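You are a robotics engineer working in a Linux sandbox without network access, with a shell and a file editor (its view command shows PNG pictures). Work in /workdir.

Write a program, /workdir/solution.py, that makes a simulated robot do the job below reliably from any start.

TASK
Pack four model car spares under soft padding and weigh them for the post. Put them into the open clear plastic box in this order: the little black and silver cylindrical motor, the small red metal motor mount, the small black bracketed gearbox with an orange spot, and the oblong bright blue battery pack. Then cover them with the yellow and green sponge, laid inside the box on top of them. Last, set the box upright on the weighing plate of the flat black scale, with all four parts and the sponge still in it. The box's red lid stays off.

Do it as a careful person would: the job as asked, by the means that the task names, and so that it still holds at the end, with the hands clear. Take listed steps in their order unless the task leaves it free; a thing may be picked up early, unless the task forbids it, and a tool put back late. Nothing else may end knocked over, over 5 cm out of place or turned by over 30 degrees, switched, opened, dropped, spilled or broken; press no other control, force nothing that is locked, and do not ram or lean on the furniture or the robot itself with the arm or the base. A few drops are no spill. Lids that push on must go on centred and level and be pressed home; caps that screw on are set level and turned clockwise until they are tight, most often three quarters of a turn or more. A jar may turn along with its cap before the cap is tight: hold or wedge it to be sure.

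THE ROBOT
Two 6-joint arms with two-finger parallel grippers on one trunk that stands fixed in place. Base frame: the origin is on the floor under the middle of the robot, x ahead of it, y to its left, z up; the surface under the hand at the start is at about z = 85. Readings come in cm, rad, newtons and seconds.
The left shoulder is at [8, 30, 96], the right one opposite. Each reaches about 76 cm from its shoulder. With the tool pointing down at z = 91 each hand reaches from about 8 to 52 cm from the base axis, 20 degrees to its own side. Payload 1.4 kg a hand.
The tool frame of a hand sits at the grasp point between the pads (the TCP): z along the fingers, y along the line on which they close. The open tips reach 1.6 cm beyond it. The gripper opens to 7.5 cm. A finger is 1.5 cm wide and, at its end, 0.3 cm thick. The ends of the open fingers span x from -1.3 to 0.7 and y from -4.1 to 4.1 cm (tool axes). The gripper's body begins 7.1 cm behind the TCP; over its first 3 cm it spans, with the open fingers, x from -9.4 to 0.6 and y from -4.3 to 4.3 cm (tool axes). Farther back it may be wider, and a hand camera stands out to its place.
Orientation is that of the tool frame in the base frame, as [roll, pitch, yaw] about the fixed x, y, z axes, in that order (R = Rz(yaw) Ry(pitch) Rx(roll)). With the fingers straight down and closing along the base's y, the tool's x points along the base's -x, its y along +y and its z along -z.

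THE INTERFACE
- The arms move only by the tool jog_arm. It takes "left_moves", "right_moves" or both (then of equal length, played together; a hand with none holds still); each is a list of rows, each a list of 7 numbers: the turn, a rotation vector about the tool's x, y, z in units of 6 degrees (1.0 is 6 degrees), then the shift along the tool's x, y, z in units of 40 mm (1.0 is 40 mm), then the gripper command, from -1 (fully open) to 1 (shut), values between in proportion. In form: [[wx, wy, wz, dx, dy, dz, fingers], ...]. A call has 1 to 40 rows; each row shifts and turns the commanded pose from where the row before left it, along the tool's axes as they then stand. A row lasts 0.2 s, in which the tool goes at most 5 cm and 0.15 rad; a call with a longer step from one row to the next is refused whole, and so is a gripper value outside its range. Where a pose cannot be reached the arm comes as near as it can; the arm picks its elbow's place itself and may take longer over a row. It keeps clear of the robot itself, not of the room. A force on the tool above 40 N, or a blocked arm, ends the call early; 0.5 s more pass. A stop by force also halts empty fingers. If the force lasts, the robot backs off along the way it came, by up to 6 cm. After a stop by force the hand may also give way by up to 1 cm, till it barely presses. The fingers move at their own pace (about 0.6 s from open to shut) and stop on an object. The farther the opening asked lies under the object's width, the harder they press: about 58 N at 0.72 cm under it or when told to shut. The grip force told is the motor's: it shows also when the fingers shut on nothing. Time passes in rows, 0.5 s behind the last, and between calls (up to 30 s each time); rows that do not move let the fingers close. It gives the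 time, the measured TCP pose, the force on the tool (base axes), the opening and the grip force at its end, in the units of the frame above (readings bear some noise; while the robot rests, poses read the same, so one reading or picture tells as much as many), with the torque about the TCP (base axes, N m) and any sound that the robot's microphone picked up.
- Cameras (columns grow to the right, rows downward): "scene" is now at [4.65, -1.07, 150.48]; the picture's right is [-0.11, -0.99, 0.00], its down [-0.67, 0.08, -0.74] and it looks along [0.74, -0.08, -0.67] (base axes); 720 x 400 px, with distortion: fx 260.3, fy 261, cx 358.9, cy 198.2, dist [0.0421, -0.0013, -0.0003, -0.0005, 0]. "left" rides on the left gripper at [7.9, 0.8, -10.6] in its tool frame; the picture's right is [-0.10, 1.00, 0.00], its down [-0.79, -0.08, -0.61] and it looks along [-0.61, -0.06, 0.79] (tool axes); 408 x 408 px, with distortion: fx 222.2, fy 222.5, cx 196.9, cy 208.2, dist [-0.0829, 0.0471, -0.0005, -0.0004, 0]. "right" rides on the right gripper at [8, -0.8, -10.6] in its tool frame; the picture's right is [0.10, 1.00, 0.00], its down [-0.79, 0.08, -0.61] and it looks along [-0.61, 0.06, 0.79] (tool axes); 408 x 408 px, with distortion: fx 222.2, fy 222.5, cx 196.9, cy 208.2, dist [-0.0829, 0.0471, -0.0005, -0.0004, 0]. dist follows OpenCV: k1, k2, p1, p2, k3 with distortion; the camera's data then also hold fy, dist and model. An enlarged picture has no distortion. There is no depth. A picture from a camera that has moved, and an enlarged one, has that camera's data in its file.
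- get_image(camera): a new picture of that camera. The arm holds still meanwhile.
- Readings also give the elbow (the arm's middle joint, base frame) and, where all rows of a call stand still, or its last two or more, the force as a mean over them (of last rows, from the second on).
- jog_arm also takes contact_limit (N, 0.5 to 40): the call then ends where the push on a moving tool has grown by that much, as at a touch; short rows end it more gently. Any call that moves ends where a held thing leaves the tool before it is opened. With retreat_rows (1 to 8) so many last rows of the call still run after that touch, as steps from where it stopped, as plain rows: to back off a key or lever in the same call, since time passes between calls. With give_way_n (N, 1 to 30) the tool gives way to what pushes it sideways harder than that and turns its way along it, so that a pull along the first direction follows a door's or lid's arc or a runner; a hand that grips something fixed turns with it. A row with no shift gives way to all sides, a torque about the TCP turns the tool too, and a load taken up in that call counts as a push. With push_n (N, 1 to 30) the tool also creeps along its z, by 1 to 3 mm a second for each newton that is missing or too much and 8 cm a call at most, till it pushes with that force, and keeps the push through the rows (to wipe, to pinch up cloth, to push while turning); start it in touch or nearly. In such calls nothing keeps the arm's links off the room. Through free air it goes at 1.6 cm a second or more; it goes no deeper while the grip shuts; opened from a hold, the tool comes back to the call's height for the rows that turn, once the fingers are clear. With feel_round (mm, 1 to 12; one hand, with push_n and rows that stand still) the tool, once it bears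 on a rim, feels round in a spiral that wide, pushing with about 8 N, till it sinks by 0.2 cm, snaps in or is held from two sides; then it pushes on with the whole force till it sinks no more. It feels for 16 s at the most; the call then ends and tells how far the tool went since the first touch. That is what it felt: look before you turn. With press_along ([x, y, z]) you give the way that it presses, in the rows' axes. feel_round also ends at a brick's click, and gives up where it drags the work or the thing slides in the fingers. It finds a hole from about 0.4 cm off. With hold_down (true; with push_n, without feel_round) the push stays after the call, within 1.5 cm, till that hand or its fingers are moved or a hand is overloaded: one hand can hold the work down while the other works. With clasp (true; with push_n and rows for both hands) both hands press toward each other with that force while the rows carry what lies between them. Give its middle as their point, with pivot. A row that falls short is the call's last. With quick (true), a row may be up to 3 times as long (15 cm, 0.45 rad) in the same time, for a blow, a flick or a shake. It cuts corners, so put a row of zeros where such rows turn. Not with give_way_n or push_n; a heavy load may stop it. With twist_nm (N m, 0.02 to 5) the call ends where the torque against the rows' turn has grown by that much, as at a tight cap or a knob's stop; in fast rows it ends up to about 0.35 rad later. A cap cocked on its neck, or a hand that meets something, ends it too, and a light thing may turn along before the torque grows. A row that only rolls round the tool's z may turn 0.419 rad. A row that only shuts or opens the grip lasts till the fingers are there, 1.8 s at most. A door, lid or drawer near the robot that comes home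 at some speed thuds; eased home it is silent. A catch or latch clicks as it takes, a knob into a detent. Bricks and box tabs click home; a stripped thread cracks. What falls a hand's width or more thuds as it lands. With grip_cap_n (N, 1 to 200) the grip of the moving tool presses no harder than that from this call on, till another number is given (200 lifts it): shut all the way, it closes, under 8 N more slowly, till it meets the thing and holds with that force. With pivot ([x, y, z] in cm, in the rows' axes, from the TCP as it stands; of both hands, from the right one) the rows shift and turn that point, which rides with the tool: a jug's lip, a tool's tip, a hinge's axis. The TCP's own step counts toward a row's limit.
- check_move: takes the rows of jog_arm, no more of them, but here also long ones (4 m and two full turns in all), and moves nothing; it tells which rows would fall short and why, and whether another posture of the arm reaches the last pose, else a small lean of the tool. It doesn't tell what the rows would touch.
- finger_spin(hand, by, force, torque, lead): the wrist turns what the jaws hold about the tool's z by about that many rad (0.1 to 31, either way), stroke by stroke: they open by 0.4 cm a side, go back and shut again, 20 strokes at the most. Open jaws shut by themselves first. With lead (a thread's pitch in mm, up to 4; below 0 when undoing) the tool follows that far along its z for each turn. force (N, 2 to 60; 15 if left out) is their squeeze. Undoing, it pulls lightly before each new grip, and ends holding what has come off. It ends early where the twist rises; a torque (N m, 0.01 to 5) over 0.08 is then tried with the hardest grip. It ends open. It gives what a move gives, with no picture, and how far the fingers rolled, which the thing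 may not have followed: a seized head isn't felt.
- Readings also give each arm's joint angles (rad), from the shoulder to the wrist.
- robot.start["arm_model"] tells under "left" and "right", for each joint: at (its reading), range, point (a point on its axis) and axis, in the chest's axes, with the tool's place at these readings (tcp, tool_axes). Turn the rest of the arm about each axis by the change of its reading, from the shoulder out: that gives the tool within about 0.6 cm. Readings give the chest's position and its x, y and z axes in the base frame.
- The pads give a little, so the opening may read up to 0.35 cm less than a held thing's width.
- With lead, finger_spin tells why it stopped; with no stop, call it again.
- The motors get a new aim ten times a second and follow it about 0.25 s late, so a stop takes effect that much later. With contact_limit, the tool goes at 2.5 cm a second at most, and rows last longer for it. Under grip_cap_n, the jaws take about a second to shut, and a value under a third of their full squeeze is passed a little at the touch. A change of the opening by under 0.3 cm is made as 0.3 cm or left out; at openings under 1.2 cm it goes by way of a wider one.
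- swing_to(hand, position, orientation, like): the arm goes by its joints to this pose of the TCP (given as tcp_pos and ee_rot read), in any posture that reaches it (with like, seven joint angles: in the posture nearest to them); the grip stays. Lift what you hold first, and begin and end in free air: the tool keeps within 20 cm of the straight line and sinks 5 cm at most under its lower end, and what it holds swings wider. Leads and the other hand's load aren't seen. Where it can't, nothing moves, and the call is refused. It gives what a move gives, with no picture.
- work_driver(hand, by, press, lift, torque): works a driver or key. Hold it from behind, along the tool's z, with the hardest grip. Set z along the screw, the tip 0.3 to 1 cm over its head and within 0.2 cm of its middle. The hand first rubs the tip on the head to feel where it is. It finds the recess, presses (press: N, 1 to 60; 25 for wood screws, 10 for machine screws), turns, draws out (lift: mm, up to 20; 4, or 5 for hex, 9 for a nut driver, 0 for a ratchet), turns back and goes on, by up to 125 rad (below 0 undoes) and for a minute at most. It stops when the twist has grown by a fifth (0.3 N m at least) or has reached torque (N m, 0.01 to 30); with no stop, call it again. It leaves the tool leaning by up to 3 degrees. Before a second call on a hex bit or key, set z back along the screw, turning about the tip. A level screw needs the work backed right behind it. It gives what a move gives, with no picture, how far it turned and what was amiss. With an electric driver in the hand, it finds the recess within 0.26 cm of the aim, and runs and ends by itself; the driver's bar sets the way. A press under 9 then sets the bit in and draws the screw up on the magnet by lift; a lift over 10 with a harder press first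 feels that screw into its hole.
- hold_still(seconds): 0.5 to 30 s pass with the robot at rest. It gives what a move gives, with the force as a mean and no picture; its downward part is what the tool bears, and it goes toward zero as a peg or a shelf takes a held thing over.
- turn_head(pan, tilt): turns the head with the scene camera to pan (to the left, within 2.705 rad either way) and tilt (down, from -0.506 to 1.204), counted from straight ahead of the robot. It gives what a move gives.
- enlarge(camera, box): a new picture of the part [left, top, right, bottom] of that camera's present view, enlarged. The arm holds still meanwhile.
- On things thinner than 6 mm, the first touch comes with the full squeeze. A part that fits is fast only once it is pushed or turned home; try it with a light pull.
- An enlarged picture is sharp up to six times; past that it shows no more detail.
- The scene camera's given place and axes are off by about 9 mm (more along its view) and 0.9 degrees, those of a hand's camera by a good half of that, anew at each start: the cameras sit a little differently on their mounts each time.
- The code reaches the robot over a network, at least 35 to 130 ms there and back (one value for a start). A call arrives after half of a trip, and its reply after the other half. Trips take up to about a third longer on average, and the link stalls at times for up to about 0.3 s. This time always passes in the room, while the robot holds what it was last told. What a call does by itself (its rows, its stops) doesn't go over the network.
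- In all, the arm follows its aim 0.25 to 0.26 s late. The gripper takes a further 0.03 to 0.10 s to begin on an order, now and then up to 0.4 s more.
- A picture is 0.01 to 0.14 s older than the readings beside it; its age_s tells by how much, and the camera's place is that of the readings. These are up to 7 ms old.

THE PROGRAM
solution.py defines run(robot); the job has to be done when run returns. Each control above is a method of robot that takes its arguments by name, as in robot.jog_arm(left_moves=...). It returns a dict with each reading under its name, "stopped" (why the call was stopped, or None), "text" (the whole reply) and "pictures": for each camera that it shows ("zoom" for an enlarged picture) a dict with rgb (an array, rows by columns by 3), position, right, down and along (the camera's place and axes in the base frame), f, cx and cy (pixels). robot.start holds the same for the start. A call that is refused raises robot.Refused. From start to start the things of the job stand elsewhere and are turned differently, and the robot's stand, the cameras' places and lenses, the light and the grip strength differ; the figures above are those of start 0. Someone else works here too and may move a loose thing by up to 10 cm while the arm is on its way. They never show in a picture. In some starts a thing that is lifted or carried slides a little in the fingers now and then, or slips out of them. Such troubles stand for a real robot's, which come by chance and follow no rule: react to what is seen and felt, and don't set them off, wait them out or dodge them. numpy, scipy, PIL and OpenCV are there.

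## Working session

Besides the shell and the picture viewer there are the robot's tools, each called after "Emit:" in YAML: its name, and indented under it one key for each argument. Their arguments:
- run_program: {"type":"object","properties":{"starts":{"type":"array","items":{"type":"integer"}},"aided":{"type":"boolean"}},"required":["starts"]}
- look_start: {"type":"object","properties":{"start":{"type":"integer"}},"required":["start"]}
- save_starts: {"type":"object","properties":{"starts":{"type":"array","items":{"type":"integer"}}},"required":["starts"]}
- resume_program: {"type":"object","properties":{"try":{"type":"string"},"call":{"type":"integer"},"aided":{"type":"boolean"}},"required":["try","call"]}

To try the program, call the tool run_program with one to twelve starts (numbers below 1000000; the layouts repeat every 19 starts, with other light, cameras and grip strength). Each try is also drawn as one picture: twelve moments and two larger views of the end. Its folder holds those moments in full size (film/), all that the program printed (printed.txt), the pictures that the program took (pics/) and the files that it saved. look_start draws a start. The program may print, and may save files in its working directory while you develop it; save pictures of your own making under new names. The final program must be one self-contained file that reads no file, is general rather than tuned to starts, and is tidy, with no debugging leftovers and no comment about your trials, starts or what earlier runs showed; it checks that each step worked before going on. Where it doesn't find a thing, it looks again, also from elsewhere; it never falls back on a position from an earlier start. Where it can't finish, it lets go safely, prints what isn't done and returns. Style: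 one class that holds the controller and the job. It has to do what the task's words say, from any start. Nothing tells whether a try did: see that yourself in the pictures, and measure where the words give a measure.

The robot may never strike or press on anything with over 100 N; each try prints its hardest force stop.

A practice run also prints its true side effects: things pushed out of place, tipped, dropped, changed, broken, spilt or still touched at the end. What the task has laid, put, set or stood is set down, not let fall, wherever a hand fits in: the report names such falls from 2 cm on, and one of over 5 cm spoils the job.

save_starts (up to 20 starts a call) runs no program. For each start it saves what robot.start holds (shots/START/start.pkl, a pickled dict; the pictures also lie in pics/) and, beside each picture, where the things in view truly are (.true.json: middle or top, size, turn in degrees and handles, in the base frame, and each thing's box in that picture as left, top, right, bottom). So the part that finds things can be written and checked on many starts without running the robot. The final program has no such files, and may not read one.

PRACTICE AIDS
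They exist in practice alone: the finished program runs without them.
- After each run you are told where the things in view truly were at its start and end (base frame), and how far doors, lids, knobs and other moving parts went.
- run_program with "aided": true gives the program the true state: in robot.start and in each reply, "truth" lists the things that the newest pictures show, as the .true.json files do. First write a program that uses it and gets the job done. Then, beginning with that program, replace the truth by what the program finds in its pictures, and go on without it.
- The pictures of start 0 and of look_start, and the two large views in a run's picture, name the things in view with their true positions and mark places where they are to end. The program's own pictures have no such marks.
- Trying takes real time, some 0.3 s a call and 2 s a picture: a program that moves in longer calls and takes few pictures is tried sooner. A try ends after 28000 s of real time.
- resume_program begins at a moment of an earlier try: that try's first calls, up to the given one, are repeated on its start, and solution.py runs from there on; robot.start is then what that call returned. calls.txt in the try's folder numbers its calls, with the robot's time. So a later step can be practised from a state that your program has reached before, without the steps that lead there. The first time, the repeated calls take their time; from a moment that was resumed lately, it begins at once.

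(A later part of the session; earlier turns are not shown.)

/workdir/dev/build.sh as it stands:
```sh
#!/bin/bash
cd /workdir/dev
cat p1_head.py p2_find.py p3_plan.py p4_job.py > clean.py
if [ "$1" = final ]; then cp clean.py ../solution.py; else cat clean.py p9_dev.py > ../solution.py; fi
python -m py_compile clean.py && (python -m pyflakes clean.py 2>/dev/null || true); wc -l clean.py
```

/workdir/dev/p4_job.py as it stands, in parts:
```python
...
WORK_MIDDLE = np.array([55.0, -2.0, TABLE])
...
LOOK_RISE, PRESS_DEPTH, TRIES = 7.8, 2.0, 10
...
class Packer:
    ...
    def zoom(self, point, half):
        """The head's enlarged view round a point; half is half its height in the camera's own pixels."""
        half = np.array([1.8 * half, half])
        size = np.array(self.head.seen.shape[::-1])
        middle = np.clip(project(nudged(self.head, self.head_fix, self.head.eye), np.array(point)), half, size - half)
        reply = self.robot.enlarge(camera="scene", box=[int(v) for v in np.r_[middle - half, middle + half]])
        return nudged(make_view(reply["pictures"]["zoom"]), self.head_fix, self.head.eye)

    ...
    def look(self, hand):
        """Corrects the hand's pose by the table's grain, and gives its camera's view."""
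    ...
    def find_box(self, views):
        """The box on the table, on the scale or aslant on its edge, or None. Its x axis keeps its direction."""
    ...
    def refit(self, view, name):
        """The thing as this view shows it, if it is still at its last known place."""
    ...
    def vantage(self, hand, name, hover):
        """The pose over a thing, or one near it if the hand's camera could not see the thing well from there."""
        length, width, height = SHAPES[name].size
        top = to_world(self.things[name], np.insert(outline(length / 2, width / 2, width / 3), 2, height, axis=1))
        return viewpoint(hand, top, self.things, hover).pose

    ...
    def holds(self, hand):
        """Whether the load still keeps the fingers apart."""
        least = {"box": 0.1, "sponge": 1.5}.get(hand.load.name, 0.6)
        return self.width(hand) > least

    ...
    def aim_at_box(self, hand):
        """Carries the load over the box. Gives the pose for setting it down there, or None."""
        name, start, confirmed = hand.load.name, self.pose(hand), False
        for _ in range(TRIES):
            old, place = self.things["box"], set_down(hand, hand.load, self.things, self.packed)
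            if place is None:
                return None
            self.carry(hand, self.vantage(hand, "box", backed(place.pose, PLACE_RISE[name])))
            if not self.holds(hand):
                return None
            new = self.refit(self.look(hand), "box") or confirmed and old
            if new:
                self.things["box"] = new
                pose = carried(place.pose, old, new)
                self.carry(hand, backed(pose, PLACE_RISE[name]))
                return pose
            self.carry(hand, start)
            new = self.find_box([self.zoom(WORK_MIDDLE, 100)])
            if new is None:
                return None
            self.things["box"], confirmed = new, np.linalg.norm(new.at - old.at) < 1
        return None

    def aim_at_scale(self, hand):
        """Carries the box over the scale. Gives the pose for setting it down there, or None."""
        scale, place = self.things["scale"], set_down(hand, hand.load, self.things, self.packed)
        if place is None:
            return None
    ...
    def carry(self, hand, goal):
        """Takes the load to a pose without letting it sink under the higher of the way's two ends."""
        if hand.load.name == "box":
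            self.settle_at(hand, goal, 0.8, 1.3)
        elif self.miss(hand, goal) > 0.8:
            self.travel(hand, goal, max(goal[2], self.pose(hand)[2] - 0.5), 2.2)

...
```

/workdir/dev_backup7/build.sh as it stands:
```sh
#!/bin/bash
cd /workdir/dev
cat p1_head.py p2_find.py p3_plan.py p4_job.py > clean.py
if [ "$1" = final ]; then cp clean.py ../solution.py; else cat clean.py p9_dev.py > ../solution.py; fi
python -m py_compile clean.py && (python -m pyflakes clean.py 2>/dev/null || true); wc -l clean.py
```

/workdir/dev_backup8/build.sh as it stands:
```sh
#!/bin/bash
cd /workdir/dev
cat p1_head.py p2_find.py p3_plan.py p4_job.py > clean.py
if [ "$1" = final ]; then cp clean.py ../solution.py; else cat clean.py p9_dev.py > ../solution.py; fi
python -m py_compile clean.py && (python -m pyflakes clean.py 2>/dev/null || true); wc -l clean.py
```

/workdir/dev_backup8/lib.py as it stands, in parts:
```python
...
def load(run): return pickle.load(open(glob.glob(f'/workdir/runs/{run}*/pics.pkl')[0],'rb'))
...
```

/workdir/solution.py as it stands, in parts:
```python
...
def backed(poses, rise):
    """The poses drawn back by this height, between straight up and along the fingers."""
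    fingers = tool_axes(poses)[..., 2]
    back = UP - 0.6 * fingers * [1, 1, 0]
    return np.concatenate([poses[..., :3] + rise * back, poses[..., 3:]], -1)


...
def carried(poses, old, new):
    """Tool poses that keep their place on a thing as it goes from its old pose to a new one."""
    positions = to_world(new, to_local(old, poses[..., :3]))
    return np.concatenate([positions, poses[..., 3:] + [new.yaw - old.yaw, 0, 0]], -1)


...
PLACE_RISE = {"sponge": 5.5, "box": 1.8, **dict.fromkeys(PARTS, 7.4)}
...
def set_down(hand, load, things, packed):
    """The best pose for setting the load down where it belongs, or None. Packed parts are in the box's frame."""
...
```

```bash
cd /workdir/dev && cp -r /workdir/dev /workdir/dev_backup9 && python - <<'EOF'
import re
p='p4_job.py'
s=open(p).read()
old='''        """Carries the load over the box. Gives the pose for setting it down there, or None."""
        name, start, confirmed = hand.load.name, self.pose(hand), False
        for _ in range(TRIES):
            old, place = self.things["box"], set_down(hand, hand.load, self.things, self.packed)
            if place is None:
                return None
            self.carry(hand, self.vantage(hand, "box", backed(place.pose, PLACE_RISE[name])))
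            if not self.holds(hand):
                return None
            new = self.refit(self.look(hand), "box") or confirmed and old
            if new:
                self.things["box"] = new
                pose = carried(place.pose, old, new)
                self.carry(hand, backed(pose, PLACE_RISE[name]))
                return pose
            self.carry(hand, start)
            new = self.find_box([self.zoom(WORK_MIDDLE, 100)])
            if new is None:
                return None
            self.things["box"], confirmed = new, np.linalg.norm(new.at - old.at) < 1
        return None
'''
new='''        """Carries the load over the box. Gives the pose for setting it down there, or None.

        If the hand's camera misses the box, the head has to see it at the same place once more."""
        name, start = hand.load.name, self.pose(hand)
        for _ in range(TRIES):
            old, place = self.things["box"], set_down(hand, hand.load, self.things, self.packed)
            if place is None:
                return None
            confirmed = np.linalg.norm(self.missed.pop("box", np.inf) - old.at) < 1
            self.carry(hand, self.vantage(hand, "box", backed(place.pose, PLACE_RISE[name])))
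            if not self.holds(hand):
                return None
            new = self.refit(self.look(hand), "box") or confirmed and old
            if new:
                self.things["box"] = new
                pose = carried(place.pose, old, new)
                self.carry(hand, backed(pose, PLACE_RISE[name]))
                return pose
            self.missed["box"] = old.at
            self.carry(hand, start)
            new = self.find_box([self.zoom(WORK_MIDDLE, 100)])
            if new is None:
                return None
            self.things["box"] = new
        return None
'''
assert old in s
open(p,'w').write(s.replace(old,new))
EOF
sed -n 273,296p p4_job.py; ./build.sh final; awk 'length>120' /workdir/solution.py | wc -l; grep -n "print\|open(" /workdir/solution.py
```

```text
    def search(self, name):
        """Looks again with the head, then with the hands' cameras, first where the box hides the table.

        At last it looks into the box; a part that is found there is given in the box's frame."""
        self.survey(self.things)
        places, box = np.array(SEARCH_PLACES, float), self.things.get("box")
        if box:
            over_rim = to_world(box, [[along, 0, 11] for along in (-5, 5)])
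            places = np.vstack([cast(self.head.eye, over_rim - self.head.eye, TABLE), places])
        for place in places:
            view = name not in self.things and self.glance(place + prism(3, 3, 0, 2))
            if view:
                view.seen *= paint(view, [place + prism(14, 14, 0, 14)])
                self.things = self.recognise([view], self.things, lambda spot: view)
        if name in self.things:
            return None
        for patch in FLOOR_PATCHES if box and name in PARTS else ():
            view = self.glance(to_world(box, patch))
            part = view and self.see_packed([view], name)
            if part and part.score > 0.5:
                return changed(part, box=box)
        raise RuntimeError(f"the {name} is not to be seen")

    def name_parts(self, spots, wanted, things, close_view):
1608 clean.py
0
1603:            print(f"Not done: {', '.join(dict.fromkeys(steps))} ({trouble}).")
```

```bash
cd /workdir/dev && cat p1_head.py
```

```text
"""Pack four model car spares under a sponge in a clear box and set the box on the scale.

The head camera maps the table and finds the things on it. The arms' readings are some degrees off,
so each hand finds its true pose by matching the table's grain in its own camera against that map.
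Lengths are in cm and angles in rad. A tool pose is [x, y, z, heading, tilt, lean]: the heading
points away from the hand's camera, the tilt turns the fingers from straight down toward the heading,
and the lean turns them along the line on which they close.
"""
from contextlib import suppress
from functools import partial
from itertools import product
from types import SimpleNamespace as Record

import cv2
import numpy as np
from scipy.ndimage import map_coordinates
from scipy.optimize import least_squares, linear_sum_assignment
from scipy.spatial.transform import Rotation

TABLE, TABLE_THICKNESS = 85.0, 3.2
SIDES = {"left": 1, "right": -1}
UP = np.array([0, 0, 1.0])
rad = np.radians


# ---------------------------------------------------------------------------------------- shapes

def outline(half_x, half_y, corner):
    """Points round a rectangle with rounded corners."""
    arcs = np.concatenate([np.linspace(k, k + 1, 5) for k in range(4)]) * np.pi / 2
    signs = np.repeat([[1, 1], [-1, 1], [-1, -1], [1, -1]], 5, axis=0)
    return signs * [half_x - corner, half_y - corner] + corner * np.c_[np.cos(arcs), np.sin(arcs)]


def prism(half_x, half_y, height, corner=0.1, at=(0, 0)):
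    """An upright block with rounded corners."""
    ring = outline(half_x, half_y, corner) + at
    return np.vstack([np.insert(ring, 2, z, axis=1) for z in (0, height)])


def roller(radius, start, end, height):
    """A cylinder that lies along y with its axis at this height."""
    ring = outline(radius, radius, radius) + [0, height]
    return np.vstack([np.insert(ring, 1, y, axis=1) for y in (start, end)])


# Each thing is a union of convex pieces that stand on z = 0. Its grips are the directions in which
# the fingers may close on it, as (degrees from its x axis, width, cost).
SHAPES = {
    "motor": Record(
        size=(1.6, 3.2, 1.5), grips=[(0, 1.6, 0.0), (90, 2.1, 1.5)],
        pieces=[roller(0.71, -1.05, 0.85, 0.75), prism(0.8, 0.1, 1.5, at=(0, 0.95)),
                roller(0.1, 1.0, 1.9, 0.75)]),
    "mount": Record(
        size=(1.4, 1.9, 1.0), grips=[(0, 1.4, 0.0), (90, 1.9, 0.5)],
        pieces=[prism(0.7, 0.68, 0.8, at=(0, -0.27)), prism(0.23, 0.48, 1.0, at=(0.47, 0.47))]),
    "gearbox": Record(
        size=(2.3, 2.4, 1.2), grips=[(0, 2.3, 0.0), (90, 2.4, 0.3)],
        pieces=[prism(0.72, 0.72, 1.1, 0.72, at=(-0.3, 0.2)), prism(0.45, 0.45, 1.1, 0.45, at=(0.7, 0.05)),
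                prism(0.27, 1.2, 0.8, at=(-0.85, 0))]),
    "battery": Record(
        size=(3.8, 2.3, 1.0), grips=[(90, 2.3, 0.0), (0, 3.8, 0.5)], pieces=[prism(1.9, 1.13, 0.95, 0.2)]),
    "sponge": Record(size=(9.0, 6.0, 3.2), grips=[(90, 6.0, 0.0)], pieces=[prism(4.5, 3.0, 3.2, 0.6)]),
    "scale": Record(size=(22.0, 17.0, 1.8), pieces=[np.vstack([
        np.insert(outline(9.7, 7.2, 1.5), 2, 0, axis=1), np.insert(outline(11.0, 8.5, 2.0), 2, 1.8, axis=1)])]),
    "box": Record(size=(16.2, 9.0, 6.1), pieces=[np.vstack([
        np.insert(outline(7.15, 3.65, 2.0), 2, 0, axis=1), np.insert(outline(8.1, 4.5, 2.6), 2, 6.1, axis=1)])]),
}
PARTS = ("motor", "mount", "gearbox", "battery")
RIM_WIDTH, RIM_CORNER, WALL_THICKNESS, WALL_SLOPE, BOX_FLOOR = 0.5, 2.6, 0.7, 0.08, 0.4
SPONGE_TOP, PERCHED_TOP = 5.0, 8.0  # over the foot of the box, as it lies on the parts or on the rim
PLATE_OFFSET, DISPLAY_OFFSET = -1.8, 8.6  # along the scale's x axis

# A finger, at these z of the tool: its thickness and the x of its back edge.
FINGER_Z = (-6.5, -5.0, -4.0, -3.0, -2.0, -1.0, 0.0, 1.0, 1.3, 1.6)
FINGER_THICKNESS = (2.3, 2.3, 1.95, 1.52, 1.11, 0.72, 0.53, 0.355, 0.29, 0.2)
FINGER_BACK = (-9.4, -8.5, -5.7, -4.2, -3.34, -2.74, -2.09, -1.34, -0.98, -0.4)
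FINGER_FRONT, FULL_OPENING = 0.5, 7.5


def changed(record, **fields):
    """A copy of a record with these fields set."""
    return Record(**{**vars(record), **fields})


def turn(vector):
    """The matrix of a rotation vector."""
    return Rotation.from_rotvec(vector).as_matrix()


def to_world(thing, points):
    """Points in a thing's own frame (origin in the middle of its foot) in the base frame."""
    return np.asarray(points, float) @ turn([0, 0, thing.yaw]).T + thing.at


def to_local(thing, points):
    """Points of the base frame in a thing's own frame."""
    return (points - thing.at) @ turn([0, 0, thing.yaw])


def placed(box, inner):
    """A pose given in the box's frame, in the base frame."""
    return Record(at=to_world(box, inner.at), yaw=box.yaw + inner.yaw)


def inside_box(box, thing):
    """A pose given in the base frame, in the box's frame."""
    return changed(thing, at=to_local(box, thing.at), yaw=thing.yaw - box.yaw)


def wrap(angle):
    return (angle + np.pi) % (2 * np.pi) - np.pi


def finger_edges(opening, z):
    """Four edges of each finger at these z: outer front, inner back, inner front and outer back."""
    thick, back = np.interp(z, FINGER_Z, FINGER_THICKNESS), np.interp(z, FINGER_Z, FINGER_BACK)
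    front, inner = np.full(len(z), FINGER_FRONT), np.full(len(z), opening / 2)
    edges = [(front, inner + thick), (back, inner), (front, inner), (back, inner + thick)]
    return np.array([[np.c_[x, side * y, z] for x, y in edges] for side in (-1, 1)])


# --------------------------------------------------------------------------------------- cameras

def make_view(picture):
    """A picture's camera, the logarithms of its colours, and a mask of the pixels that count."""
    axes = Rotation.from_matrix(np.c_[picture["right"], picture["down"], picture["along"]]).as_matrix()
    logs = np.log(cv2.GaussianBlur(picture["rgb"].astype(np.float32), (0, 0), 0.5) + 10)
    return Record(logs=logs, seen=np.ones(logs.shape[:2], np.float32), eye=np.array(picture["position"], float),
                  axes=axes, focal=np.array([picture["f"], picture.get("fy", picture["f"])]),
                  centre=np.array([picture["cx"], picture["cy"]]), dist=picture.get("dist", np.zeros(5)))


def nudged(view, nudge, pivot):
    """The view with its camera turned about the pivot by nudge[:3] and shifted by nudge[3:]."""
    spin = turn(nudge[:3])
    return changed(view, eye=pivot + nudge[3:] + spin @ (view.eye - pivot), axes=spin @ view.axes)


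def project(view, points):
    """The pixels at which the view shows these points."""
    local = (points - view.eye) @ view.axes
    x, y = np.moveaxis(local[..., :2] / np.maximum(local[..., 2:], 1e-3), -1, 0)
    k1, k2, p1, p2 = view.dist[:4]
    r2 = np.minimum(x * x + y * y, 4)
    gain = 1 + k1 * r2 + k2 * r2 * r2
    return np.stack([x * gain + 2 * p1 * x * y + p2 * (r2 + 2 * x * x),
                     y * gain + 2 * p2 * x * y + p1 * (r2 + 2 * y * y)], -1) * view.focal + view.centre


def cast(eye, directions, z):
    """Where rays from the eye meet the level z."""
    return eye + directions * (z - eye[..., 2:]) / np.minimum(directions[..., 2:], -1e-3)


def sample(view, image, points):
    """The values that an image of this view has at a grid of points."""
    pixels = np.clip(project(view, points), -99, 9999).astype(np.float32)
    return cv2.remap(image, pixels[..., 0], pixels[..., 1], cv2.INTER_LINEAR)


def stitch(views, low, high, per_cm, level=TABLE):
    """One view straight down on a level, from views that share their eye."""
    x, y = np.meshgrid(*(np.arange(a, b, 1 / per_cm) for a, b in zip(low, high)))
    grid = np.dstack([x, y, np.full(x.shape, level)])
    seen = [sample(view, cv2.erode(view.seen, None, borderValue=0), grid) > 0.99 for view in views]
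    count = np.sum(seen, 0, dtype=np.float32)
    logs = sum(sample(view, view.logs, grid) * mask[..., None] for view, mask in zip(views, seen))
    eye = views[0].eye
    return Record(logs=logs / np.maximum(count, 1)[..., None], seen=np.minimum(count, 1), eye=eye,
                  axes=np.diag([1.0, 1.0, -1.0]), focal=np.full(2, per_cm * (eye[2] - level)),
                  centre=(eye[:2] - low) * per_cm, dist=np.zeros(5), grid=grid, per_cm=per_cm)


def blur(image, sigma, mask=None):
    """The image smoothed, from the masked pixels alone if there is a mask."""
    if mask is None:
        return cv2.GaussianBlur(image.astype(np.float32), (0, 0), sigma)
    return blur(image * mask, sigma) / (blur(mask, sigma) + 1e-4)


def grown(mask, radius):
    """The mask widened by so many pixels, or narrowed if that is below zero."""
    disc = cv2.getStructuringElement(cv2.MORPH_ELLIPSE, (2 * round(abs(radius)) + 1,) * 2)
    return (cv2.dilate if radius > 0 else cv2.erode)(mask.astype(np.uint8), disc) > 0


def hues(logs):
    """Redness and yellowness of each pixel; both are near zero for grey."""
    return logs[..., 0] - logs[..., 1:].mean(-1), logs[..., 1] - logs[..., 2]


def bare_table(view):
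    """The pixels that have the table's colour."""
    red, yellow = hues(view.logs)
    return (red > 0.25) & (red < 1.25) & (np.abs(yellow - 0.04) < 0.3 * red) & (view.seen > 0)


# ----------------------------------------------------------------------- finding the hand's pose

GRAIN_PER_CM = 8


def grain(view, grid):
    """The table's fine pattern in colour and in gloss, seen from above, and where it shows."""
    red, grey = (np.maximum(np.exp(logs) - 9, 1) for logs in (view.logs[..., 0], view.logs[..., 1:].mean(-1)))
    layers = sample(view, np.dstack([np.log(np.maximum(red ** 2.2 - grey ** 2.2, 1)) / 2.2, np.log(grey),
                                     bare_table(view)]).astype(np.float32), grid)
    mask = grown(layers[..., 2] > 0.99, -2).astype(np.float32)
    bands = [(blur(layers[..., k], 1.1, mask) - blur(layers[..., k], wide, mask)) * mask
             for k, wide in enumerate((3.5, 6))]
    return np.dstack([band / np.sqrt(blur(band * band, 5, mask) + 1e-6) for band in bands]), mask


def match_grain(chart, view, half, reach):
    """Middles of table patches as the view places them, and where the chart has the same patches."""
    origin = chart.grid[0, 0, :2]
    span = min(2.2 * (view.eye[2] - TABLE), 30)
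    low, high = (np.clip((view.eye[:2] + s * span - origin) * GRAIN_PER_CM, 0, chart.grid.shape[1::-1]).astype(int)
                 for s in (-1, 1))
    grid = chart.grid[low[1]:high[1], low[0]:high[0]]
    if min(grid.shape[:2]) < 8:
        return np.zeros((2, 0, 3))
    pattern, mask = grain(view, grid)
    half, reach = int(half * GRAIN_PER_CM), int(reach * GRAIN_PER_CM)
    padded = np.pad(chart.pattern, [(half + reach,) * 2] * 2 + [(0, 0)])[low[1]:, low[0]:]
    size, pairs = 2 * (half + reach) + 1, []
    for i in range(half, mask.shape[0] - half, 12):
        for j in range(half, mask.shape[1] - half, 12):
            patch = np.s_[i - half:i + half + 1, j - half:j + half + 1]
            if mask[patch].mean() < 0.6:
                continue
            score = cv2.matchTemplate(padded[i:i + size, j:j + size], pattern[patch], cv2.TM_CCORR)
            row, col = np.unravel_index(score.argmax(), score.shape)
            if 0 < row < 2 * reach and 0 < col < 2 * reach and score.max() > 0.4 * mask[patch].sum():
                peaks = (score[row, col - 1:col + 2], score[row - 1:row + 2, col])
                fine = [0.5 * (a - c) / (a - 2 * b + c - 1e-9) for a, b, c in peaks]
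                middle = grid[patch][mask[patch] > 0].mean(0)
                pairs.append((middle, middle + np.r_[np.add([col, row], fine) - reach, 0] / GRAIN_PER_CM))
    return np.array(pairs).reshape(-1, 2, 3).transpose(1, 0, 2)


def misses(view, rays, targets):
    """How far rays (in the camera's axes) land on the table from their targets."""
    return (cast(view.eye, rays @ view.axes.T, TABLE) - targets)[:, :2]


def register(chart, view, pivot, doubt, least):
    """The nudge about the pivot that makes a hand's view agree with the chart in at least so many patches, or None.

    The doubt says how large each of the nudge's six numbers may well be."""
    nudge = np.zeros(6)
    for half, reach, tolerance in ((2.5, 1.5 + 45 * doubt[0], 0.7), (2.0, 1.5, 0.35), (1.5, 0.6, 0.2)):
        now = nudged(view, nudge, pivot)
        sources, targets = match_grain(chart, now, half, reach)
        if len(sources) < 0.6 * least:
            return None
        rays = (sources - now.eye) @ now.axes
        good = cv2.estimateAffine2D(sources[:, :2].copy(), targets[:, :2].copy(),
                                    ransacReprojThreshold=tolerance)[1].ravel() > 0

        def errors(x):
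            return misses(nudged(view, x, pivot), rays, targets) / tolerance
        for _ in range(3):
            nudge = least_squares(lambda x: np.r_[1.5 * errors(x)[good].ravel(), x / doubt], nudge, loss="soft_l1").x
            good = np.linalg.norm(errors(nudge), axis=1) < 1
    if good.sum() < max(least, 0.5 * len(good)):
        return None
    return Record(nudge=nudge, rays=rays[good], targets=targets[good])


def head_nudge(head, sightings):
    """The nudges of the head's camera and of each sighting that make the views and readings agree best."""
    def errors(x):
        fixed = nudged(head, x[:6], head.eye)
        rows = [x[:3] / 0.01, x[3:6] / 0.6]
        for sighting, nudge in zip(sightings, x[6:].reshape(-1, 6)):
            targets = cast(fixed.eye, (sighting.targets - head.eye) @ head.axes @ fixed.axes.T, TABLE)
            view = nudged(sighting.view, nudge, sighting.tcp)
            rows += [misses(view, sighting.rays, targets).ravel() / 0.15, nudge[:3] / 0.08, nudge[3:] / 0.35]
        return np.concatenate(rows)
    return least_squares(errors, np.concatenate([np.zeros(6)] + [s.nudge for s in sightings])).x.reshape(-1, 6)


def camera_shift(view):
    """How far a hand camera sits from its given place, by the open fingers' edges in a view in the tool's frame."""
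    lines = finger_edges(FULL_OPENING, np.arange(1.4, -4.1, -0.15))[:, :2]
    lines = [lines[0, 0], lines[1, 0], lines[0, 1, :26], lines[1, 1, :26]]
    lines += [np.linspace([FINGER_FRONT, y, 1.6], [FINGER_FRONT, y + 0.15, 1.6], 7) for y in (-3.98, 3.83)]
    points = np.vstack([(line[1:] + line[:-1]) / 2 for line in lines])
    along = np.vstack([np.diff(project(view, line), axis=0) for line in lines])
    along /= np.linalg.norm(along, axis=1, keepdims=True)
    slopes = [np.gradient(blur(view.logs[..., k], 0.6)) for k in (0, 1)]
    best = np.zeros(3)
    for span, steps in ((1.6, 21), (0.2, 9), (0.05, 5)):
        shifts = best + np.stack(np.meshgrid(*[np.linspace(-span, span, steps)] * 3), -1).reshape(-1, 3)
        where, score = np.moveaxis(project(view, points - shifts[:, None])[..., ::-1], -1, 0), 0
        for down, right in slopes:
            across = (map_coordinates(right, where, order=1) * along[:, 1]
                      - map_coordinates(down, where, order=1) * along[:, 0])
            score = score + np.sqrt(np.abs(across)).sum(1)
        best = shifts[score.argmax()]
    return best
```

Emit:
run_program:
  starts: [3002,3003,3004,3005,3006,3007,3008,3009,3010,3011,3012,3016]

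```text
start 3002: the program ran to its end; ended at 350 s after 204 calls; force stops 0; side effects: none; picture: runs/040_start3002/film.png
truly, at the start (base frame, cm): brushless motor middle [39.8, 16.2, 85.8], turned 22.0 degrees; food box middle [45.0, 0.0, 88.0], turned -90.0 degrees; motor mount middle [50.1, 17.5, 85.5], turned -106.0 degrees; small bracketed gearbox middle [66.3, 19.0, 85.6], turned -36.0 degrees; small battery pack middle [61.4, 25.8, 85.5], turned -133.0 degrees; sponge middle [49.2, -14.7, 86.6]; scale pan top [59.2, 0.0, 86.8], turned 90.0 degrees; scale middle [61.0, 0.0, 85.9], turned 90.0 degrees; scale tare button middle [69.6, 5.5, 86.9], slid to -0.0 (shut 0.0, open 0.2); front right wheel middle [73.1, -53.0, 96.6], turned to -0.0 degrees (shut 0.0, open 360.0)
truly, at the end (base frame, cm): food box middle [59.1, -0.4, 89.8], turned -90.0 degrees; small bracketed gearbox middle [58.4, -0.5, 87.8], turned 8.0 degrees; sponge middle [59.3, -0.6, 90.1]; scale pan top [59.2, 0.0, 86.8], turned 90.0 degrees
truly, parts that move: scale tare button slides from 0 (shut) to 2 (open) mm: -0 at the start, -0 to -0 on the way, -0 at the end; front right wheel turns from 0 (shut) to 360 (open) degrees: -0 at the start, -0 to -0 on the way, -0 at the end; throttle stick turns from 0 (shut) to 25 (open) degrees: 0 at the start, 0 to 0 on the way, 0 at the end; radio power switch slides from 0 (shut) to 10 (open) mm: 0 at the start, 0 to 0 on the way, 0 at the end; front left wheel turns from 0 (shut) to 360 (open) degrees: -0 at the start, -0 to -0 on the way, -0 at the end; battery strap turns from 0 (shut) to 180 (open) degrees: 180 at the start, 180 to 180 on the way, 180 at the end; steering tie rod turns from 0 (shut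) to 30 (open) degrees: -0 at the start, -0 to -0 on the way, -0 at the end; left steering knuckle turns from 0 (shut) to 28 (open) degrees: 0 at the start, 0 to 0 on the way, 0 at the end

start 3003: the program ran to its end; ended at 352 s after 213 calls; force stops 0; side effects: none; picture: runs/040_start3003/film.png
truly, at the start (base frame, cm): brushless motor middle [49.7, 31.8, 85.8], turned 88.0 degrees; food box middle [51.8, 6.4, 88.0], turned -89.0 degrees; motor mount middle [68.2, 17.6, 85.5], turned 68.0 degrees; small bracketed gearbox middle [62.7, 18.4, 85.6], turned -153.0 degrees; small battery pack middle [58.1, 31.3, 85.5], turned -63.0 degrees; sponge middle [59.7, -24.6, 86.6]; scale pan top [69.2, 5.0, 86.8], turned 90.0 degrees
truly, at the end (base frame, cm): brushless motor middle [69.5, 8.0, 88.0], turned 86.0 degrees; food box middle [68.9, 4.8, 89.8], turned -96.0 degrees; small bracketed gearbox middle [67.8, 6.0, 87.8], turned -95.0 degrees; small battery pack middle [67.3, 2.4, 87.7], turned -11.0 degrees; sponge middle [68.9, 5.3, 90.2]; scale pan top [69.2, 5.0, 86.8], turned 90.0 degrees
truly, parts that move: scale tare button slides from 0 (shut) to 2 (open) mm: -0 at the start, -0 to -0 on the way, -0 at the end; steering stick turns from 0 (shut) to 25 (open) degrees: -0 at the start, -0 to -0 on the way, -0 at the end; radio power switch slides from 0 (shut) to 10 (open) mm: 0 at the start, 0 to 0 on the way, 0 at the end; front right wheel turns from 0 (shut) to 360 (open) degrees: -0 at the start, -0 to -0 on the way, -0 at the end; front left wheel turns from 0 (shut) to 360 (open) degrees: -0 at the start, -0 to -0 on the way, -0 at the end; battery strap turns from 0 (shut) to 180 (open) degrees: 180 at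 the start, 180 to 180 on the way, 180 at the end; steering tie rod turns from 0 (shut) to 30 (open) degrees: -0 at the start, -0 to -0 on the way, -0 at the end; throttle stick turns from 0 (shut) to 25 (open) degrees: 0 at the start, 0 to 0 on the way, 0 at the end

start 3004: the program ran to its end; ended at 383 s after 218 calls; force stops 0; side effects: none; picture: runs/040_start3004/film.png
truly, at the start (base frame, cm): brushless motor middle [43.1, 16.8, 85.8], turned 4.0 degrees; food box middle [45.0, -5.0, 88.0], turned -90.0 degrees; motor mount middle [55.8, 19.7, 85.5], turned -108.0 degrees; small bracketed gearbox middle [60.4, 9.4, 85.6], turned 109.0 degrees; small battery pack middle [45.0, 9.3, 85.5], turned 174.0 degrees; sponge middle [50.8, -23.1, 86.6]; scale pan top [59.2, -5.0, 86.8], turned 90.0 degrees; scale middle [61.0, -5.0, 85.9], turned 90.0 degrees; scale tare button middle [69.6, 0.5, 86.9], slid to -0.0 (shut 0.0, open 0.2); front right wheel middle [73.1, -58.0, 96.6], turned to -0.0 degrees (shut 0.0, open 360.0); light kit lead middle [74.3, -58.5, 85.9], turned -90.0 degrees
truly, at the end (base frame, cm): brushless motor middle [59.6, -1.7, 88.0], turned 97.0 degrees; food box middle [59.2, -4.9, 89.8], turned -91.0 degrees; motor mount middle [61.2, -4.9, 87.7], turned -91.0 degrees; small bracketed gearbox middle [58.3, -3.9, 87.8], turned 99.0 degrees; small battery pack middle [59.4, -7.2, 87.7], turned 164.0 degrees; sponge middle [59.2, -4.9, 90.2]; scale pan top [59.2, -5.0, 86.8], turned 90.0 degrees
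truly, parts that move: scale tare button slides from 0 (shut) to 2 (open) mm: -0 at the start, -0 to -0 on the way, -0 at the end; front right wheel turns from 0 (shut) to 360 (open) degrees: -0 at the start, -0 to -0 on the way, -0 at the end; front left wheel turns from 0 (shut) to 360 (open) degrees: -0 at the start, -0 to -0 on the way, -0 at the end; battery strap turns from 0 (shut) to 180 (open) degrees: 180 at the start, 180 to 180 on the way, 180 at the end; rear right wheel turns from 0 (shut) to 360 (open) degrees: -0 at the start, -0 to -0 on the way, -0 at the end; charger mode key slides from 0 (shut) to 1 (open) mm: -0 at the start, -0 to -0 on the way, -0 at the end; steering tie rod turns from 0 (shut) to 30 (open) degrees: -0 at the start, -0 to -0 on the way, -0 at the end; steering servo arm turns from 0 (shut) to 30 (open) degrees: 0 at the start, 0 to 0 on the way, 0 at the end

start 3005: the program ran to its end; ended at 362 s after 206 calls; force stops 0; side effects: none; picture: runs/040_start3005/film.png
truly, at the start (base frame, cm): brushless motor middle [43.4, 23.5, 85.8], turned 148.0 degrees; food box middle [45.0, -5.0, 88.0], turned -90.0 degrees; motor mount middle [39.1, 6.9, 85.5], turned -172.0 degrees; small bracketed gearbox middle [60.9, 10.2, 85.6], turned -84.0 degrees; small battery pack middle [48.4, 21.4, 85.5], turned 104.0 degrees; sponge middle [50.9, -34.9, 86.6]; scale pan top [59.2, -5.0, 86.8], turned 90.0 degrees; scale middle [61.0, -5.0, 85.9], turned 90.0 degrees; scale tare button middle [69.6, 0.5, 86.9], slid to -0.0 (shut 0.0, open 0.2); front right wheel middle [73.1, -58.0, 96.6], turned to -0.0 degrees (shut 0.0, open 360.0); light kit lead middle [74.3, -58.5, 85.9], turned -90.0 degrees
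truly, at the end (base frame, cm): brushless motor middle [59.7, -1.4, 88.0], turned 100.0 degrees; food box middle [59.3, -4.6, 89.8], turned -90.0 degrees; motor mount middle [61.1, -3.9, 87.7], turned -98.0 degrees; small bracketed gearbox middle [58.7, -3.5, 87.8], turned -80.0 degrees; small battery pack middle [59.4, -6.6, 87.7], turned 168.0 degrees; sponge middle [59.2, -4.7, 90.1]; scale pan top [59.2, -5.0, 86.8], turned 90.0 degrees
truly, parts that move: scale tare button slides from 0 (shut) to 2 (open) mm: -0 at the start, -0 to -0 on the way, -0 at the end; front right wheel turns from 0 (shut) to 360 (open) degrees: -0 at the start, -0 to -0 on the way, -0 at the end; throttle stick turns from 0 (shut) to 25 (open) degrees: 0 at the start, 0 to 0 on the way, 0 at the end; front left wheel turns from 0 (shut) to 360 (open) degrees: -0 at the start, -0 to -0 on the way, -0 at the end; battery strap turns from 0 (shut) to 180 (open) degrees: 180 at the start, 180 to 180 on the way, 180 at the end; steering tie rod turns from 0 (shut) to 30 (open) degrees: -0 at the start, -0 to -0 on the way, -0 at the end; left steering knuckle turns from 0 (shut) to 28 (open) degrees: 0 at the start, 0 to 0 on the way, 0 at the end; radio power switch slides from 0 (shut) to 10 (open) mm: 0 at the start, 0 to 0 on the way, 0 at the end

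start 3006: the program ran to its end; ended at 344 s after 207 calls; force stops 0; side effects: none; picture: runs/040_start3006/film.png
truly, at the start (base frame, cm): brushless motor middle [41.2, 23.1, 85.8], turned 7.0 degrees; food box middle [45.0, -5.0, 88.0], turned -90.0 degrees; motor mount middle [41.7, 18.1, 85.5], turned 112.0 degrees; small bracketed gearbox middle [59.1, 14.6, 85.6], turned 146.0 degrees; small battery pack middle [61.0, 22.6, 85.5], turned 150.0 degrees; sponge middle [62.7, -24.0, 86.6]; scale pan top [59.2, -5.0, 86.8], turned 90.0 degrees; scale middle [61.0, -5.0, 85.9], turned 90.0 degrees; scale tare button middle [69.6, 0.5, 86.9], slid to -0.0 (shut 0.0, open 0.2); front right wheel middle [73.1, -58.0, 96.6], turned to -0.0 degrees (shut 0.0, open 360.0)
truly, at the end (base frame, cm): brushless motor middle [59.4, -1.5, 88.0], turned 91.0 degrees; food box middle [59.4, -5.0, 89.8], turned -89.0 degrees; motor mount middle [61.1, -4.8, 87.7], turned 91.0 degrees; small bracketed gearbox middle [58.0, -4.3, 87.8], turned -176.0 degrees; small battery pack middle [59.2, -6.9, 87.7], turned 168.0 degrees; sponge middle [59.5, -4.3, 90.2]; scale pan top [59.2, -5.0, 86.8], turned 90.0 degrees
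truly, parts that move: scale tare button slides from 0 (shut) to 2 (open) mm: -0 at the start, -0 to -0 on the way, -0 at the end; front right wheel turns from 0 (shut) to 360 (open) degrees: -0 at the start, -0 to -0 on the way, -0 at the end; throttle stick turns from 0 (shut) to 25 (open) degrees: 0 at the start, 0 to 0 on the way, 0 at the end; battery strap turns from 0 (shut) to 180 (open) degrees: 180 at the start, 180 to 180 on the way, 180 at the end; front left wheel turns from 0 (shut) to 360 (open) degrees: -0 at the start, -0 to -0 on the way, -0 at the end; radio power switch slides from 0 (shut) to 10 (open) mm: 0 at the start, 0 to 0 on the way, 0 at the end; steering stick turns from 0 (shut) to 25 (open) degrees: -0 at the start, -0 to -0 on the way, -0 at the end

start 3007: the program ran to its end; ended at 71 s after 32 calls; force stops 0; side effects: none; picture: runs/040_start3007/film.png
truly, at the start (base frame, cm): brushless motor middle [40.2, 18.0, 85.8], turned 135.0 degrees; food box middle [45.0, -5.0, 88.0], turned -90.0 degrees; motor mount middle [49.1, 12.8, 85.5], turned -2.0 degrees; small bracketed gearbox middle [64.9, 19.0, 85.6], turned -3.0 degrees; small battery pack middle [46.2, 8.0, 85.5], turned -156.0 degrees; sponge middle [52.8, -29.3, 86.6]; scale pan top [59.2, -5.0, 86.8], turned 90.0 degrees; scale middle [61.0, -5.0, 85.9], turned 90.0 degrees; scale tare button middle [69.6, 0.5, 86.9], slid to -0.0 (shut 0.0, open 0.2); front right wheel middle [73.1, -58.0, 96.6], turned to -0.0 degrees (shut 0.0, open 360.0)
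truly, at the end (base frame, cm): brushless motor middle [40.2, 18.0, 85.8], turned 135.0 degrees; food box middle [45.0, -5.0, 88.0], turned -90.0 degrees; motor mount middle [49.1, 12.8, 85.5], turned -2.0 degrees; small bracketed gearbox middle [64.9, 19.0, 85.6], turned -3.0 degrees; small battery pack middle [46.2, 8.0, 85.5], turned -156.0 degrees; sponge middle [52.8, -29.3, 86.6]; scale pan top [59.2, -5.0, 86.8], turned 90.0 degrees
truly, parts that move: scale tare button slides from 0 (shut) to 2 (open) mm: -0 at the start, -0 to -0 on the way, -0 at the end; front right wheel turns from 0 (shut) to 360 (open) degrees: -0 at the start, -0 to -0 on the way, -0 at the end; front left wheel turns from 0 (shut) to 360 (open) degrees: -0 at the start, -0 to -0 on the way, -0 at the end; battery strap turns from 0 (shut) to 180 (open) degrees: 180 at the start, 180 to 180 on the way, 180 at the end; steering tie rod turns from 0 (shut) to 30 (open) degrees: -0 at the start, -0 to -0 on the way, -0 at the end; steering servo arm turns from 0 (shut) to 30 (open) degrees: 0 at the start, 0 to 0 on the way, 0 at the end; left steering knuckle turns from 0 (shut) to 28 (open) degrees: 0 at the start, 0 to 0 on the way, 0 at the end
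Not done: motor, mount, gearbox, battery, sponge, box (the motor is out of reach).

start 3008: the program ran to its end; ended at 339 s after 204 calls; force stops 0; side effects: none; picture: runs/040_start3008/film.png
truly, at the start (base frame, cm): brushless motor middle [46.0, 7.6, 85.8], turned -134.0 degrees; food box middle [45.0, -5.0, 88.0], turned -90.0 degrees; motor mount middle [45.1, 16.7, 85.5], turned 132.0 degrees; small bracketed gearbox middle [56.1, 12.0, 85.6], turned -178.0 degrees; small battery pack middle [57.2, 21.6, 85.5], turned 117.0 degrees; sponge middle [49.4, -30.2, 86.6]; scale pan top [59.2, -5.0, 86.8], turned 90.0 degrees; scale middle [61.0, -5.0, 85.9], turned 90.0 degrees; scale tare button middle [69.6, 0.5, 86.9], slid to -0.0 (shut 0.0, open 0.2); front right wheel middle [73.1, -58.0, 96.6], turned to -0.0 degrees (shut 0.0, open 360.0); light kit lead middle [74.3, -58.5, 85.9], turned -90.0 degrees
truly, at the end (base frame, cm): brushless motor middle [59.7, -1.0, 88.0], turned -80.0 degrees; food box middle [59.6, -4.4, 89.8], turned -90.0 degrees; motor mount middle [61.2, -4.3, 87.7], turned 89.0 degrees; small bracketed gearbox middle [58.3, -3.7, 87.8], turned -174.0 degrees; small battery pack middle [59.1, -6.1, 87.7], turned 167.0 degrees; sponge middle [59.6, -4.4, 90.1]; scale pan top [59.2, -5.0, 86.8], turned 90.0 degrees
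truly, parts that move: scale tare button slides from 0 (shut) to 2 (open) mm: -0 at the start, -0 to -0 on the way, -0 at the end; front right wheel turns from 0 (shut) to 360 (open) degrees: -0 at the start, -0 to -0 on the way, -0 at the end; radio power switch slides from 0 (shut) to 10 (open) mm: 0 at the start, 0 to 0 on the way, 0 at the end; steering stick turns from 0 (shut) to 25 (open) degrees: -0 at the start, -0 to -0 on the way, -0 at the end; throttle stick turns from 0 (shut) to 25 (open) degrees: 0 at the start, 0 to 0 on the way, 0 at the end; battery strap turns from 0 (shut) to 180 (open) degrees: 180 at the start, 180 to 180 on the way, 180 at the end; front left wheel turns from 0 (shut) to 360 (open) degrees: -0 at the start, -0 to -0 on the way, -0 at the end; charger mode key slides from 0 (shut) to 1 (open) mm: -0 at the start, -0 to -0 on the way, -0 at the end

start 3009: the program ran to its end; ended at 365 s after 212 calls; force stops 0; side effects: none; picture: runs/040_start3009/film.png
truly, at the start (base frame, cm): brushless motor middle [39.0, 5.5, 85.8], turned 114.0 degrees; food box middle [42.2, -9.9, 88.0], turned -96.0 degrees; motor mount middle [52.6, 3.0, 85.5], turned 70.0 degrees; small bracketed gearbox middle [62.9, 2.8, 85.6], turned 93.0 degrees; small battery pack middle [43.7, 2.3, 85.5], turned -69.0 degrees; sponge middle [45.3, -25.7, 86.6]; scale pan top [59.2, -10.0, 86.8], turned 90.0 degrees; scale middle [61.0, -10.0, 85.9], turned 90.0 degrees
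truly, at the end (base frame, cm): brushless motor middle [60.0, -5.9, 88.0], turned 88.0 degrees; food box middle [59.4, -9.3, 89.8], turned -90.0 degrees; motor mount middle [61.2, -9.3, 87.7], turned 78.0 degrees; small bracketed gearbox middle [58.9, -8.3, 87.8], turned 90.0 degrees; small battery pack middle [59.8, -11.7, 87.7], turned -16.0 degrees; sponge middle [59.5, -9.6, 90.1]; scale pan top [59.2, -10.0, 86.8], turned 90.0 degrees
truly, parts that move: scale tare button slides from 0 (shut) to 2 (open) mm: -0 at the start, -0 to -0 on the way, -0 at the end; front right wheel turns from 0 (shut) to 360 (open) degrees: -0 at the start, -0 to -0 on the way, -0 at the end; battery strap turns from 0 (shut) to 180 (open) degrees: 180 at the start, 180 to 180 on the way, 180 at the end; front left wheel turns from 0 (shut) to 360 (open) degrees: -0 at the start, -0 to -0 on the way, -0 at the end; steering tie rod turns from 0 (shut) to 30 (open) degrees: -0 at the start, -0 to -0 on the way, -0 at the end; throttle stick turns from 0 (shut) to 25 (open) degrees: 0 at the start, 0 to 0 on the way, 0 at the end; radio power switch slides from 0 (shut) to 10 (open) mm: 0 at the start, 0 to 0 on the way, 0 at the end; steering stick turns from 0 (shut) to 25 (open) degrees: -0 at the start, -0 to -0 on the way, -0 at the end

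start 3010: the program ran to its end; ended at 346 s after 204 calls; force stops 0; side effects: none; picture: runs/040_start3010/film.png
truly, at the start (base frame, cm): brushless motor middle [39.1, 13.3, 85.8], turned 94.0 degrees; food box middle [40.0, -10.0, 88.0], turned -90.0 degrees; motor mount middle [40.6, 1.9, 85.5], turned 33.0 degrees; small bracketed gearbox middle [49.7, 18.8, 85.6], turned -138.0 degrees; small battery pack middle [48.8, 13.8, 85.5], turned 75.0 degrees; sponge middle [43.4, -33.8, 86.6]; scale pan top [54.2, -10.0, 86.8], turned 90.0 degrees; scale middle [56.0, -10.0, 85.9], turned 90.0 degrees; scale tare button middle [64.6, -4.5, 86.9], slid to -0.0 (shut 0.0, open 0.2); pickup body shell middle [78.9, 10.5, 88.8], turned -90.0 degrees
truly, at the end (base frame, cm): brushless motor middle [54.5, -6.1, 88.0], turned 99.0 degrees; food box middle [54.2, -9.2, 89.8], turned -89.0 degrees; motor mount middle [56.1, -9.4, 87.7], turned 91.0 degrees; small bracketed gearbox middle [53.4, -9.6, 87.8], turned -90.0 degrees; small battery pack middle [54.3, -12.7, 87.7], turned -173.0 degrees; sponge middle [54.4, -9.6, 90.1]; scale pan top [54.2, -10.0, 86.8], turned 90.0 degrees
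truly, parts that move: scale tare button slides from 0 (shut) to 2 (open) mm: -0 at the start, -0 to -0 on the way, -0 at the end; throttle stick turns from 0 (shut) to 25 (open) degrees: 0 at the start, 0 to 0 on the way, 0 at the end; radio power switch slides from 0 (shut) to 10 (open) mm: 0 at the start, 0 to 0 on the way, 0 at the end; steering stick turns from 0 (shut) to 25 (open) degrees: -0 at the start, -0 to -0 on the way, -0 at the end; front right wheel turns from 0 (shut) to 360 (open) degrees: -0 at the start, -0 to -0 on the way, -0 at the end; battery strap turns from 0 (shut) to 180 (open) degrees: 180 at the start, 180 to 180 on the way, 180 at the end; front left wheel turns from 0 (shut) to 360 (open) degrees: -0 at the start, -0 to -0 on the way, -0 at the end; rear right wheel turns from 0 (shut) to 360 (open) degrees: -0 at the start, -0 to -0 on the way, -0 at the end

start 3011: the program ran to its end; ended at 431 s after 246 calls; force stops 0; side effects: none; picture: runs/040_start3011/film.png
truly, at the start (base frame, cm): brushless motor middle [57.4, 11.1, 85.8], turned 32.0 degrees; food box middle [45.0, -10.0, 88.0], turned -90.0 degrees; motor mount middle [42.1, 2.0, 85.5], turned 152.0 degrees; small bracketed gearbox middle [60.0, 17.2, 85.6], turned -13.0 degrees; small battery pack middle [42.7, 12.8, 85.5], turned 138.0 degrees; sponge middle [58.0, -32.8, 86.6]; scale pan top [59.2, -10.0, 86.8], turned 90.0 degrees; scale middle [61.0, -10.0, 85.9], turned 90.0 degrees; scale tare button middle [69.6, -4.5, 86.9], slid to -0.0 (shut 0.0, open 0.2)
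truly, at the end (base frame, cm): brushless motor middle [60.2, -6.7, 88.0], turned 90.0 degrees; food box middle [59.3, -9.6, 89.8], turned -90.0 degrees; motor mount middle [61.5, -9.5, 87.7], turned -167.0 degrees; small bracketed gearbox middle [58.3, -9.6, 87.8], turned -1.0 degrees; small battery pack middle [59.3, -12.4, 87.7], turned 163.0 degrees; sponge middle [59.5, -10.1, 90.1]; scale pan top [59.2, -10.0, 86.8], turned 90.0 degrees
truly, parts that move: scale tare button slides from 0 (shut) to 2 (open) mm: -0 at the start, -0 to -0 on the way, -0 at the end; front right wheel turns from 0 (shut) to 360 (open) degrees: -0 at the start, -0 to -0 on the way, -0 at the end; front left wheel turns from 0 (shut) to 360 (open) degrees: -0 at the start, -0 to -0 on the way, -0 at the end; battery strap turns from 0 (shut) to 180 (open) degrees: 180 at the start, 180 to 180 on the way, 180 at the end; steering tie rod turns from 0 (shut) to 30 (open) degrees: -0 at the start, -0 to -0 on the way, -0 at the end; left steering knuckle turns from 0 (shut) to 28 (open) degrees: 0 at the start, 0 to 0 on the way, 0 at the end; throttle stick turns from 0 (shut) to 25 (open) degrees: 0 at the start, 0 to 0 on the way, 0 at the end; radio power switch slides from 0 (shut) to 10 (open) mm: 0 at the start, 0 to 0 on the way, 0 at the end

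start 3012: the program ran to its end; ended at 592 s after 313 calls; force stops 0; side effects: none; picture: runs/040_start3012/film.png
truly, at the start (base frame, cm): brushless motor middle [39.8, 10.4, 85.8], turned 44.0 degrees; food box middle [51.7, -6.3, 88.0], turned -48.0 degrees; motor mount middle [59.8, 17.5, 85.5], turned 120.0 degrees; small bracketed gearbox middle [50.7, 7.8, 85.6], turned -45.0 degrees; small battery pack middle [51.6, 23.2, 85.5], turned 117.0 degrees; sponge middle [74.7, -18.0, 86.6]; scale pan top [66.6, 3.0, 86.8], turned 135.0 degrees; pickup body shell middle [69.6, 35.0, 88.8], turned -45.0 degrees; scale tare button middle [70.1, 14.2, 86.9], slid to -0.0 (shut 0.0, open 0.2); scale middle [67.9, 4.2, 85.9], turned 135.0 degrees
truly, at the end (base frame, cm): brushless motor middle [64.9, 1.6, 88.0], turned 134.0 degrees; food box middle [66.7, 2.4, 89.8], turned 38.0 degrees; motor mount middle [65.8, 3.9, 87.7], turned 135.0 degrees; small battery pack middle [68.8, 5.1, 87.7], turned 139.0 degrees; sponge middle [67.7, 3.0, 90.1]; scale pan top [66.6, 3.0, 86.8], turned 135.0 degrees
truly, parts that move: scale tare button slides from 0 (shut) to 2 (open) mm: -0 at the start, -0 to -0 on the way, -0 at the end; throttle stick turns from 0 (shut) to 25 (open) degrees: 0 at the start, 0 to 0 on the way, 0 at the end; radio power switch slides from 0 (shut) to 10 (open) mm: 0 at the start, 0 to 0 on the way, 0 at the end; steering stick turns from 0 (shut) to 25 (open) degrees: -0 at the start, -0 to -0 on the way, -0 at the end; front right wheel turns from 0 (shut) to 360 (open) degrees: -0 at the start, -0 to -0 on the way, -0 at the end

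start 3016: the program ran to its end; ended at 547 s after 273 calls; force stops 0; side effects: none; picture: runs/040_start3016/film.png
truly, at the start (base frame, cm): brushless motor middle [43.3, 12.7, 85.8], turned 22.0 degrees; food box middle [54.7, -9.1, 88.0], turned -53.0 degrees; motor mount middle [53.9, 22.7, 85.5], turned -35.0 degrees; small bracketed gearbox middle [47.1, 8.3, 85.6], turned 28.0 degrees; small battery pack middle [47.7, 16.3, 85.5], turned -166.0 degrees; sponge middle [76.7, -24.9, 86.6]; scale pan top [66.6, 3.0, 86.8], turned 135.0 degrees; pickup body shell middle [69.6, 35.0, 88.8], turned -45.0 degrees; scale middle [67.9, 4.2, 85.9], turned 135.0 degrees
truly, at the end (base frame, cm): brushless motor middle [66.2, 5.6, 88.0], turned 6.0 degrees; food box middle [66.6, 2.6, 89.8], turned -87.0 degrees; small bracketed gearbox middle [64.6, 2.6, 87.8], turned 40.0 degrees; sponge middle [66.6, 2.4, 90.1]; scale pan top [66.6, 3.0, 86.8], turned 135.0 degrees
truly, parts that move: scale tare button slides from 0 (shut) to 2 (open) mm: -0 at the start, -0 to -0 on the way, -0 at the end; throttle stick turns from 0 (shut) to 25 (open) degrees: 0 at the start, 0 to 0 on the way, 0 at the end; radio power switch slides from 0 (shut) to 10 (open) mm: 0 at the start, 0 to 0 on the way, 0 at the end; front right wheel turns from 0 (shut) to 360 (open) degrees: -0 at the start, -0 to -0 on the way, -0 at the end; steering tie rod turns from 0 (shut) to 30 (open) degrees: -0 at the start, -0 to -0 on the way, -0 at the end; left steering knuckle turns from 0 (shut) to 28 (open) degrees: 0 at the start, 0 to 0 on the way, 0 at the end; front left wheel turns from 0 (shut) to 360 (open) degrees: -0 at the start, -0 to -0 on the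 way, -0 at the end; steering stick turns from 0 (shut) to 25 (open) degrees: -0 at the start, -0 to -0 on the way, -0 at the end
```

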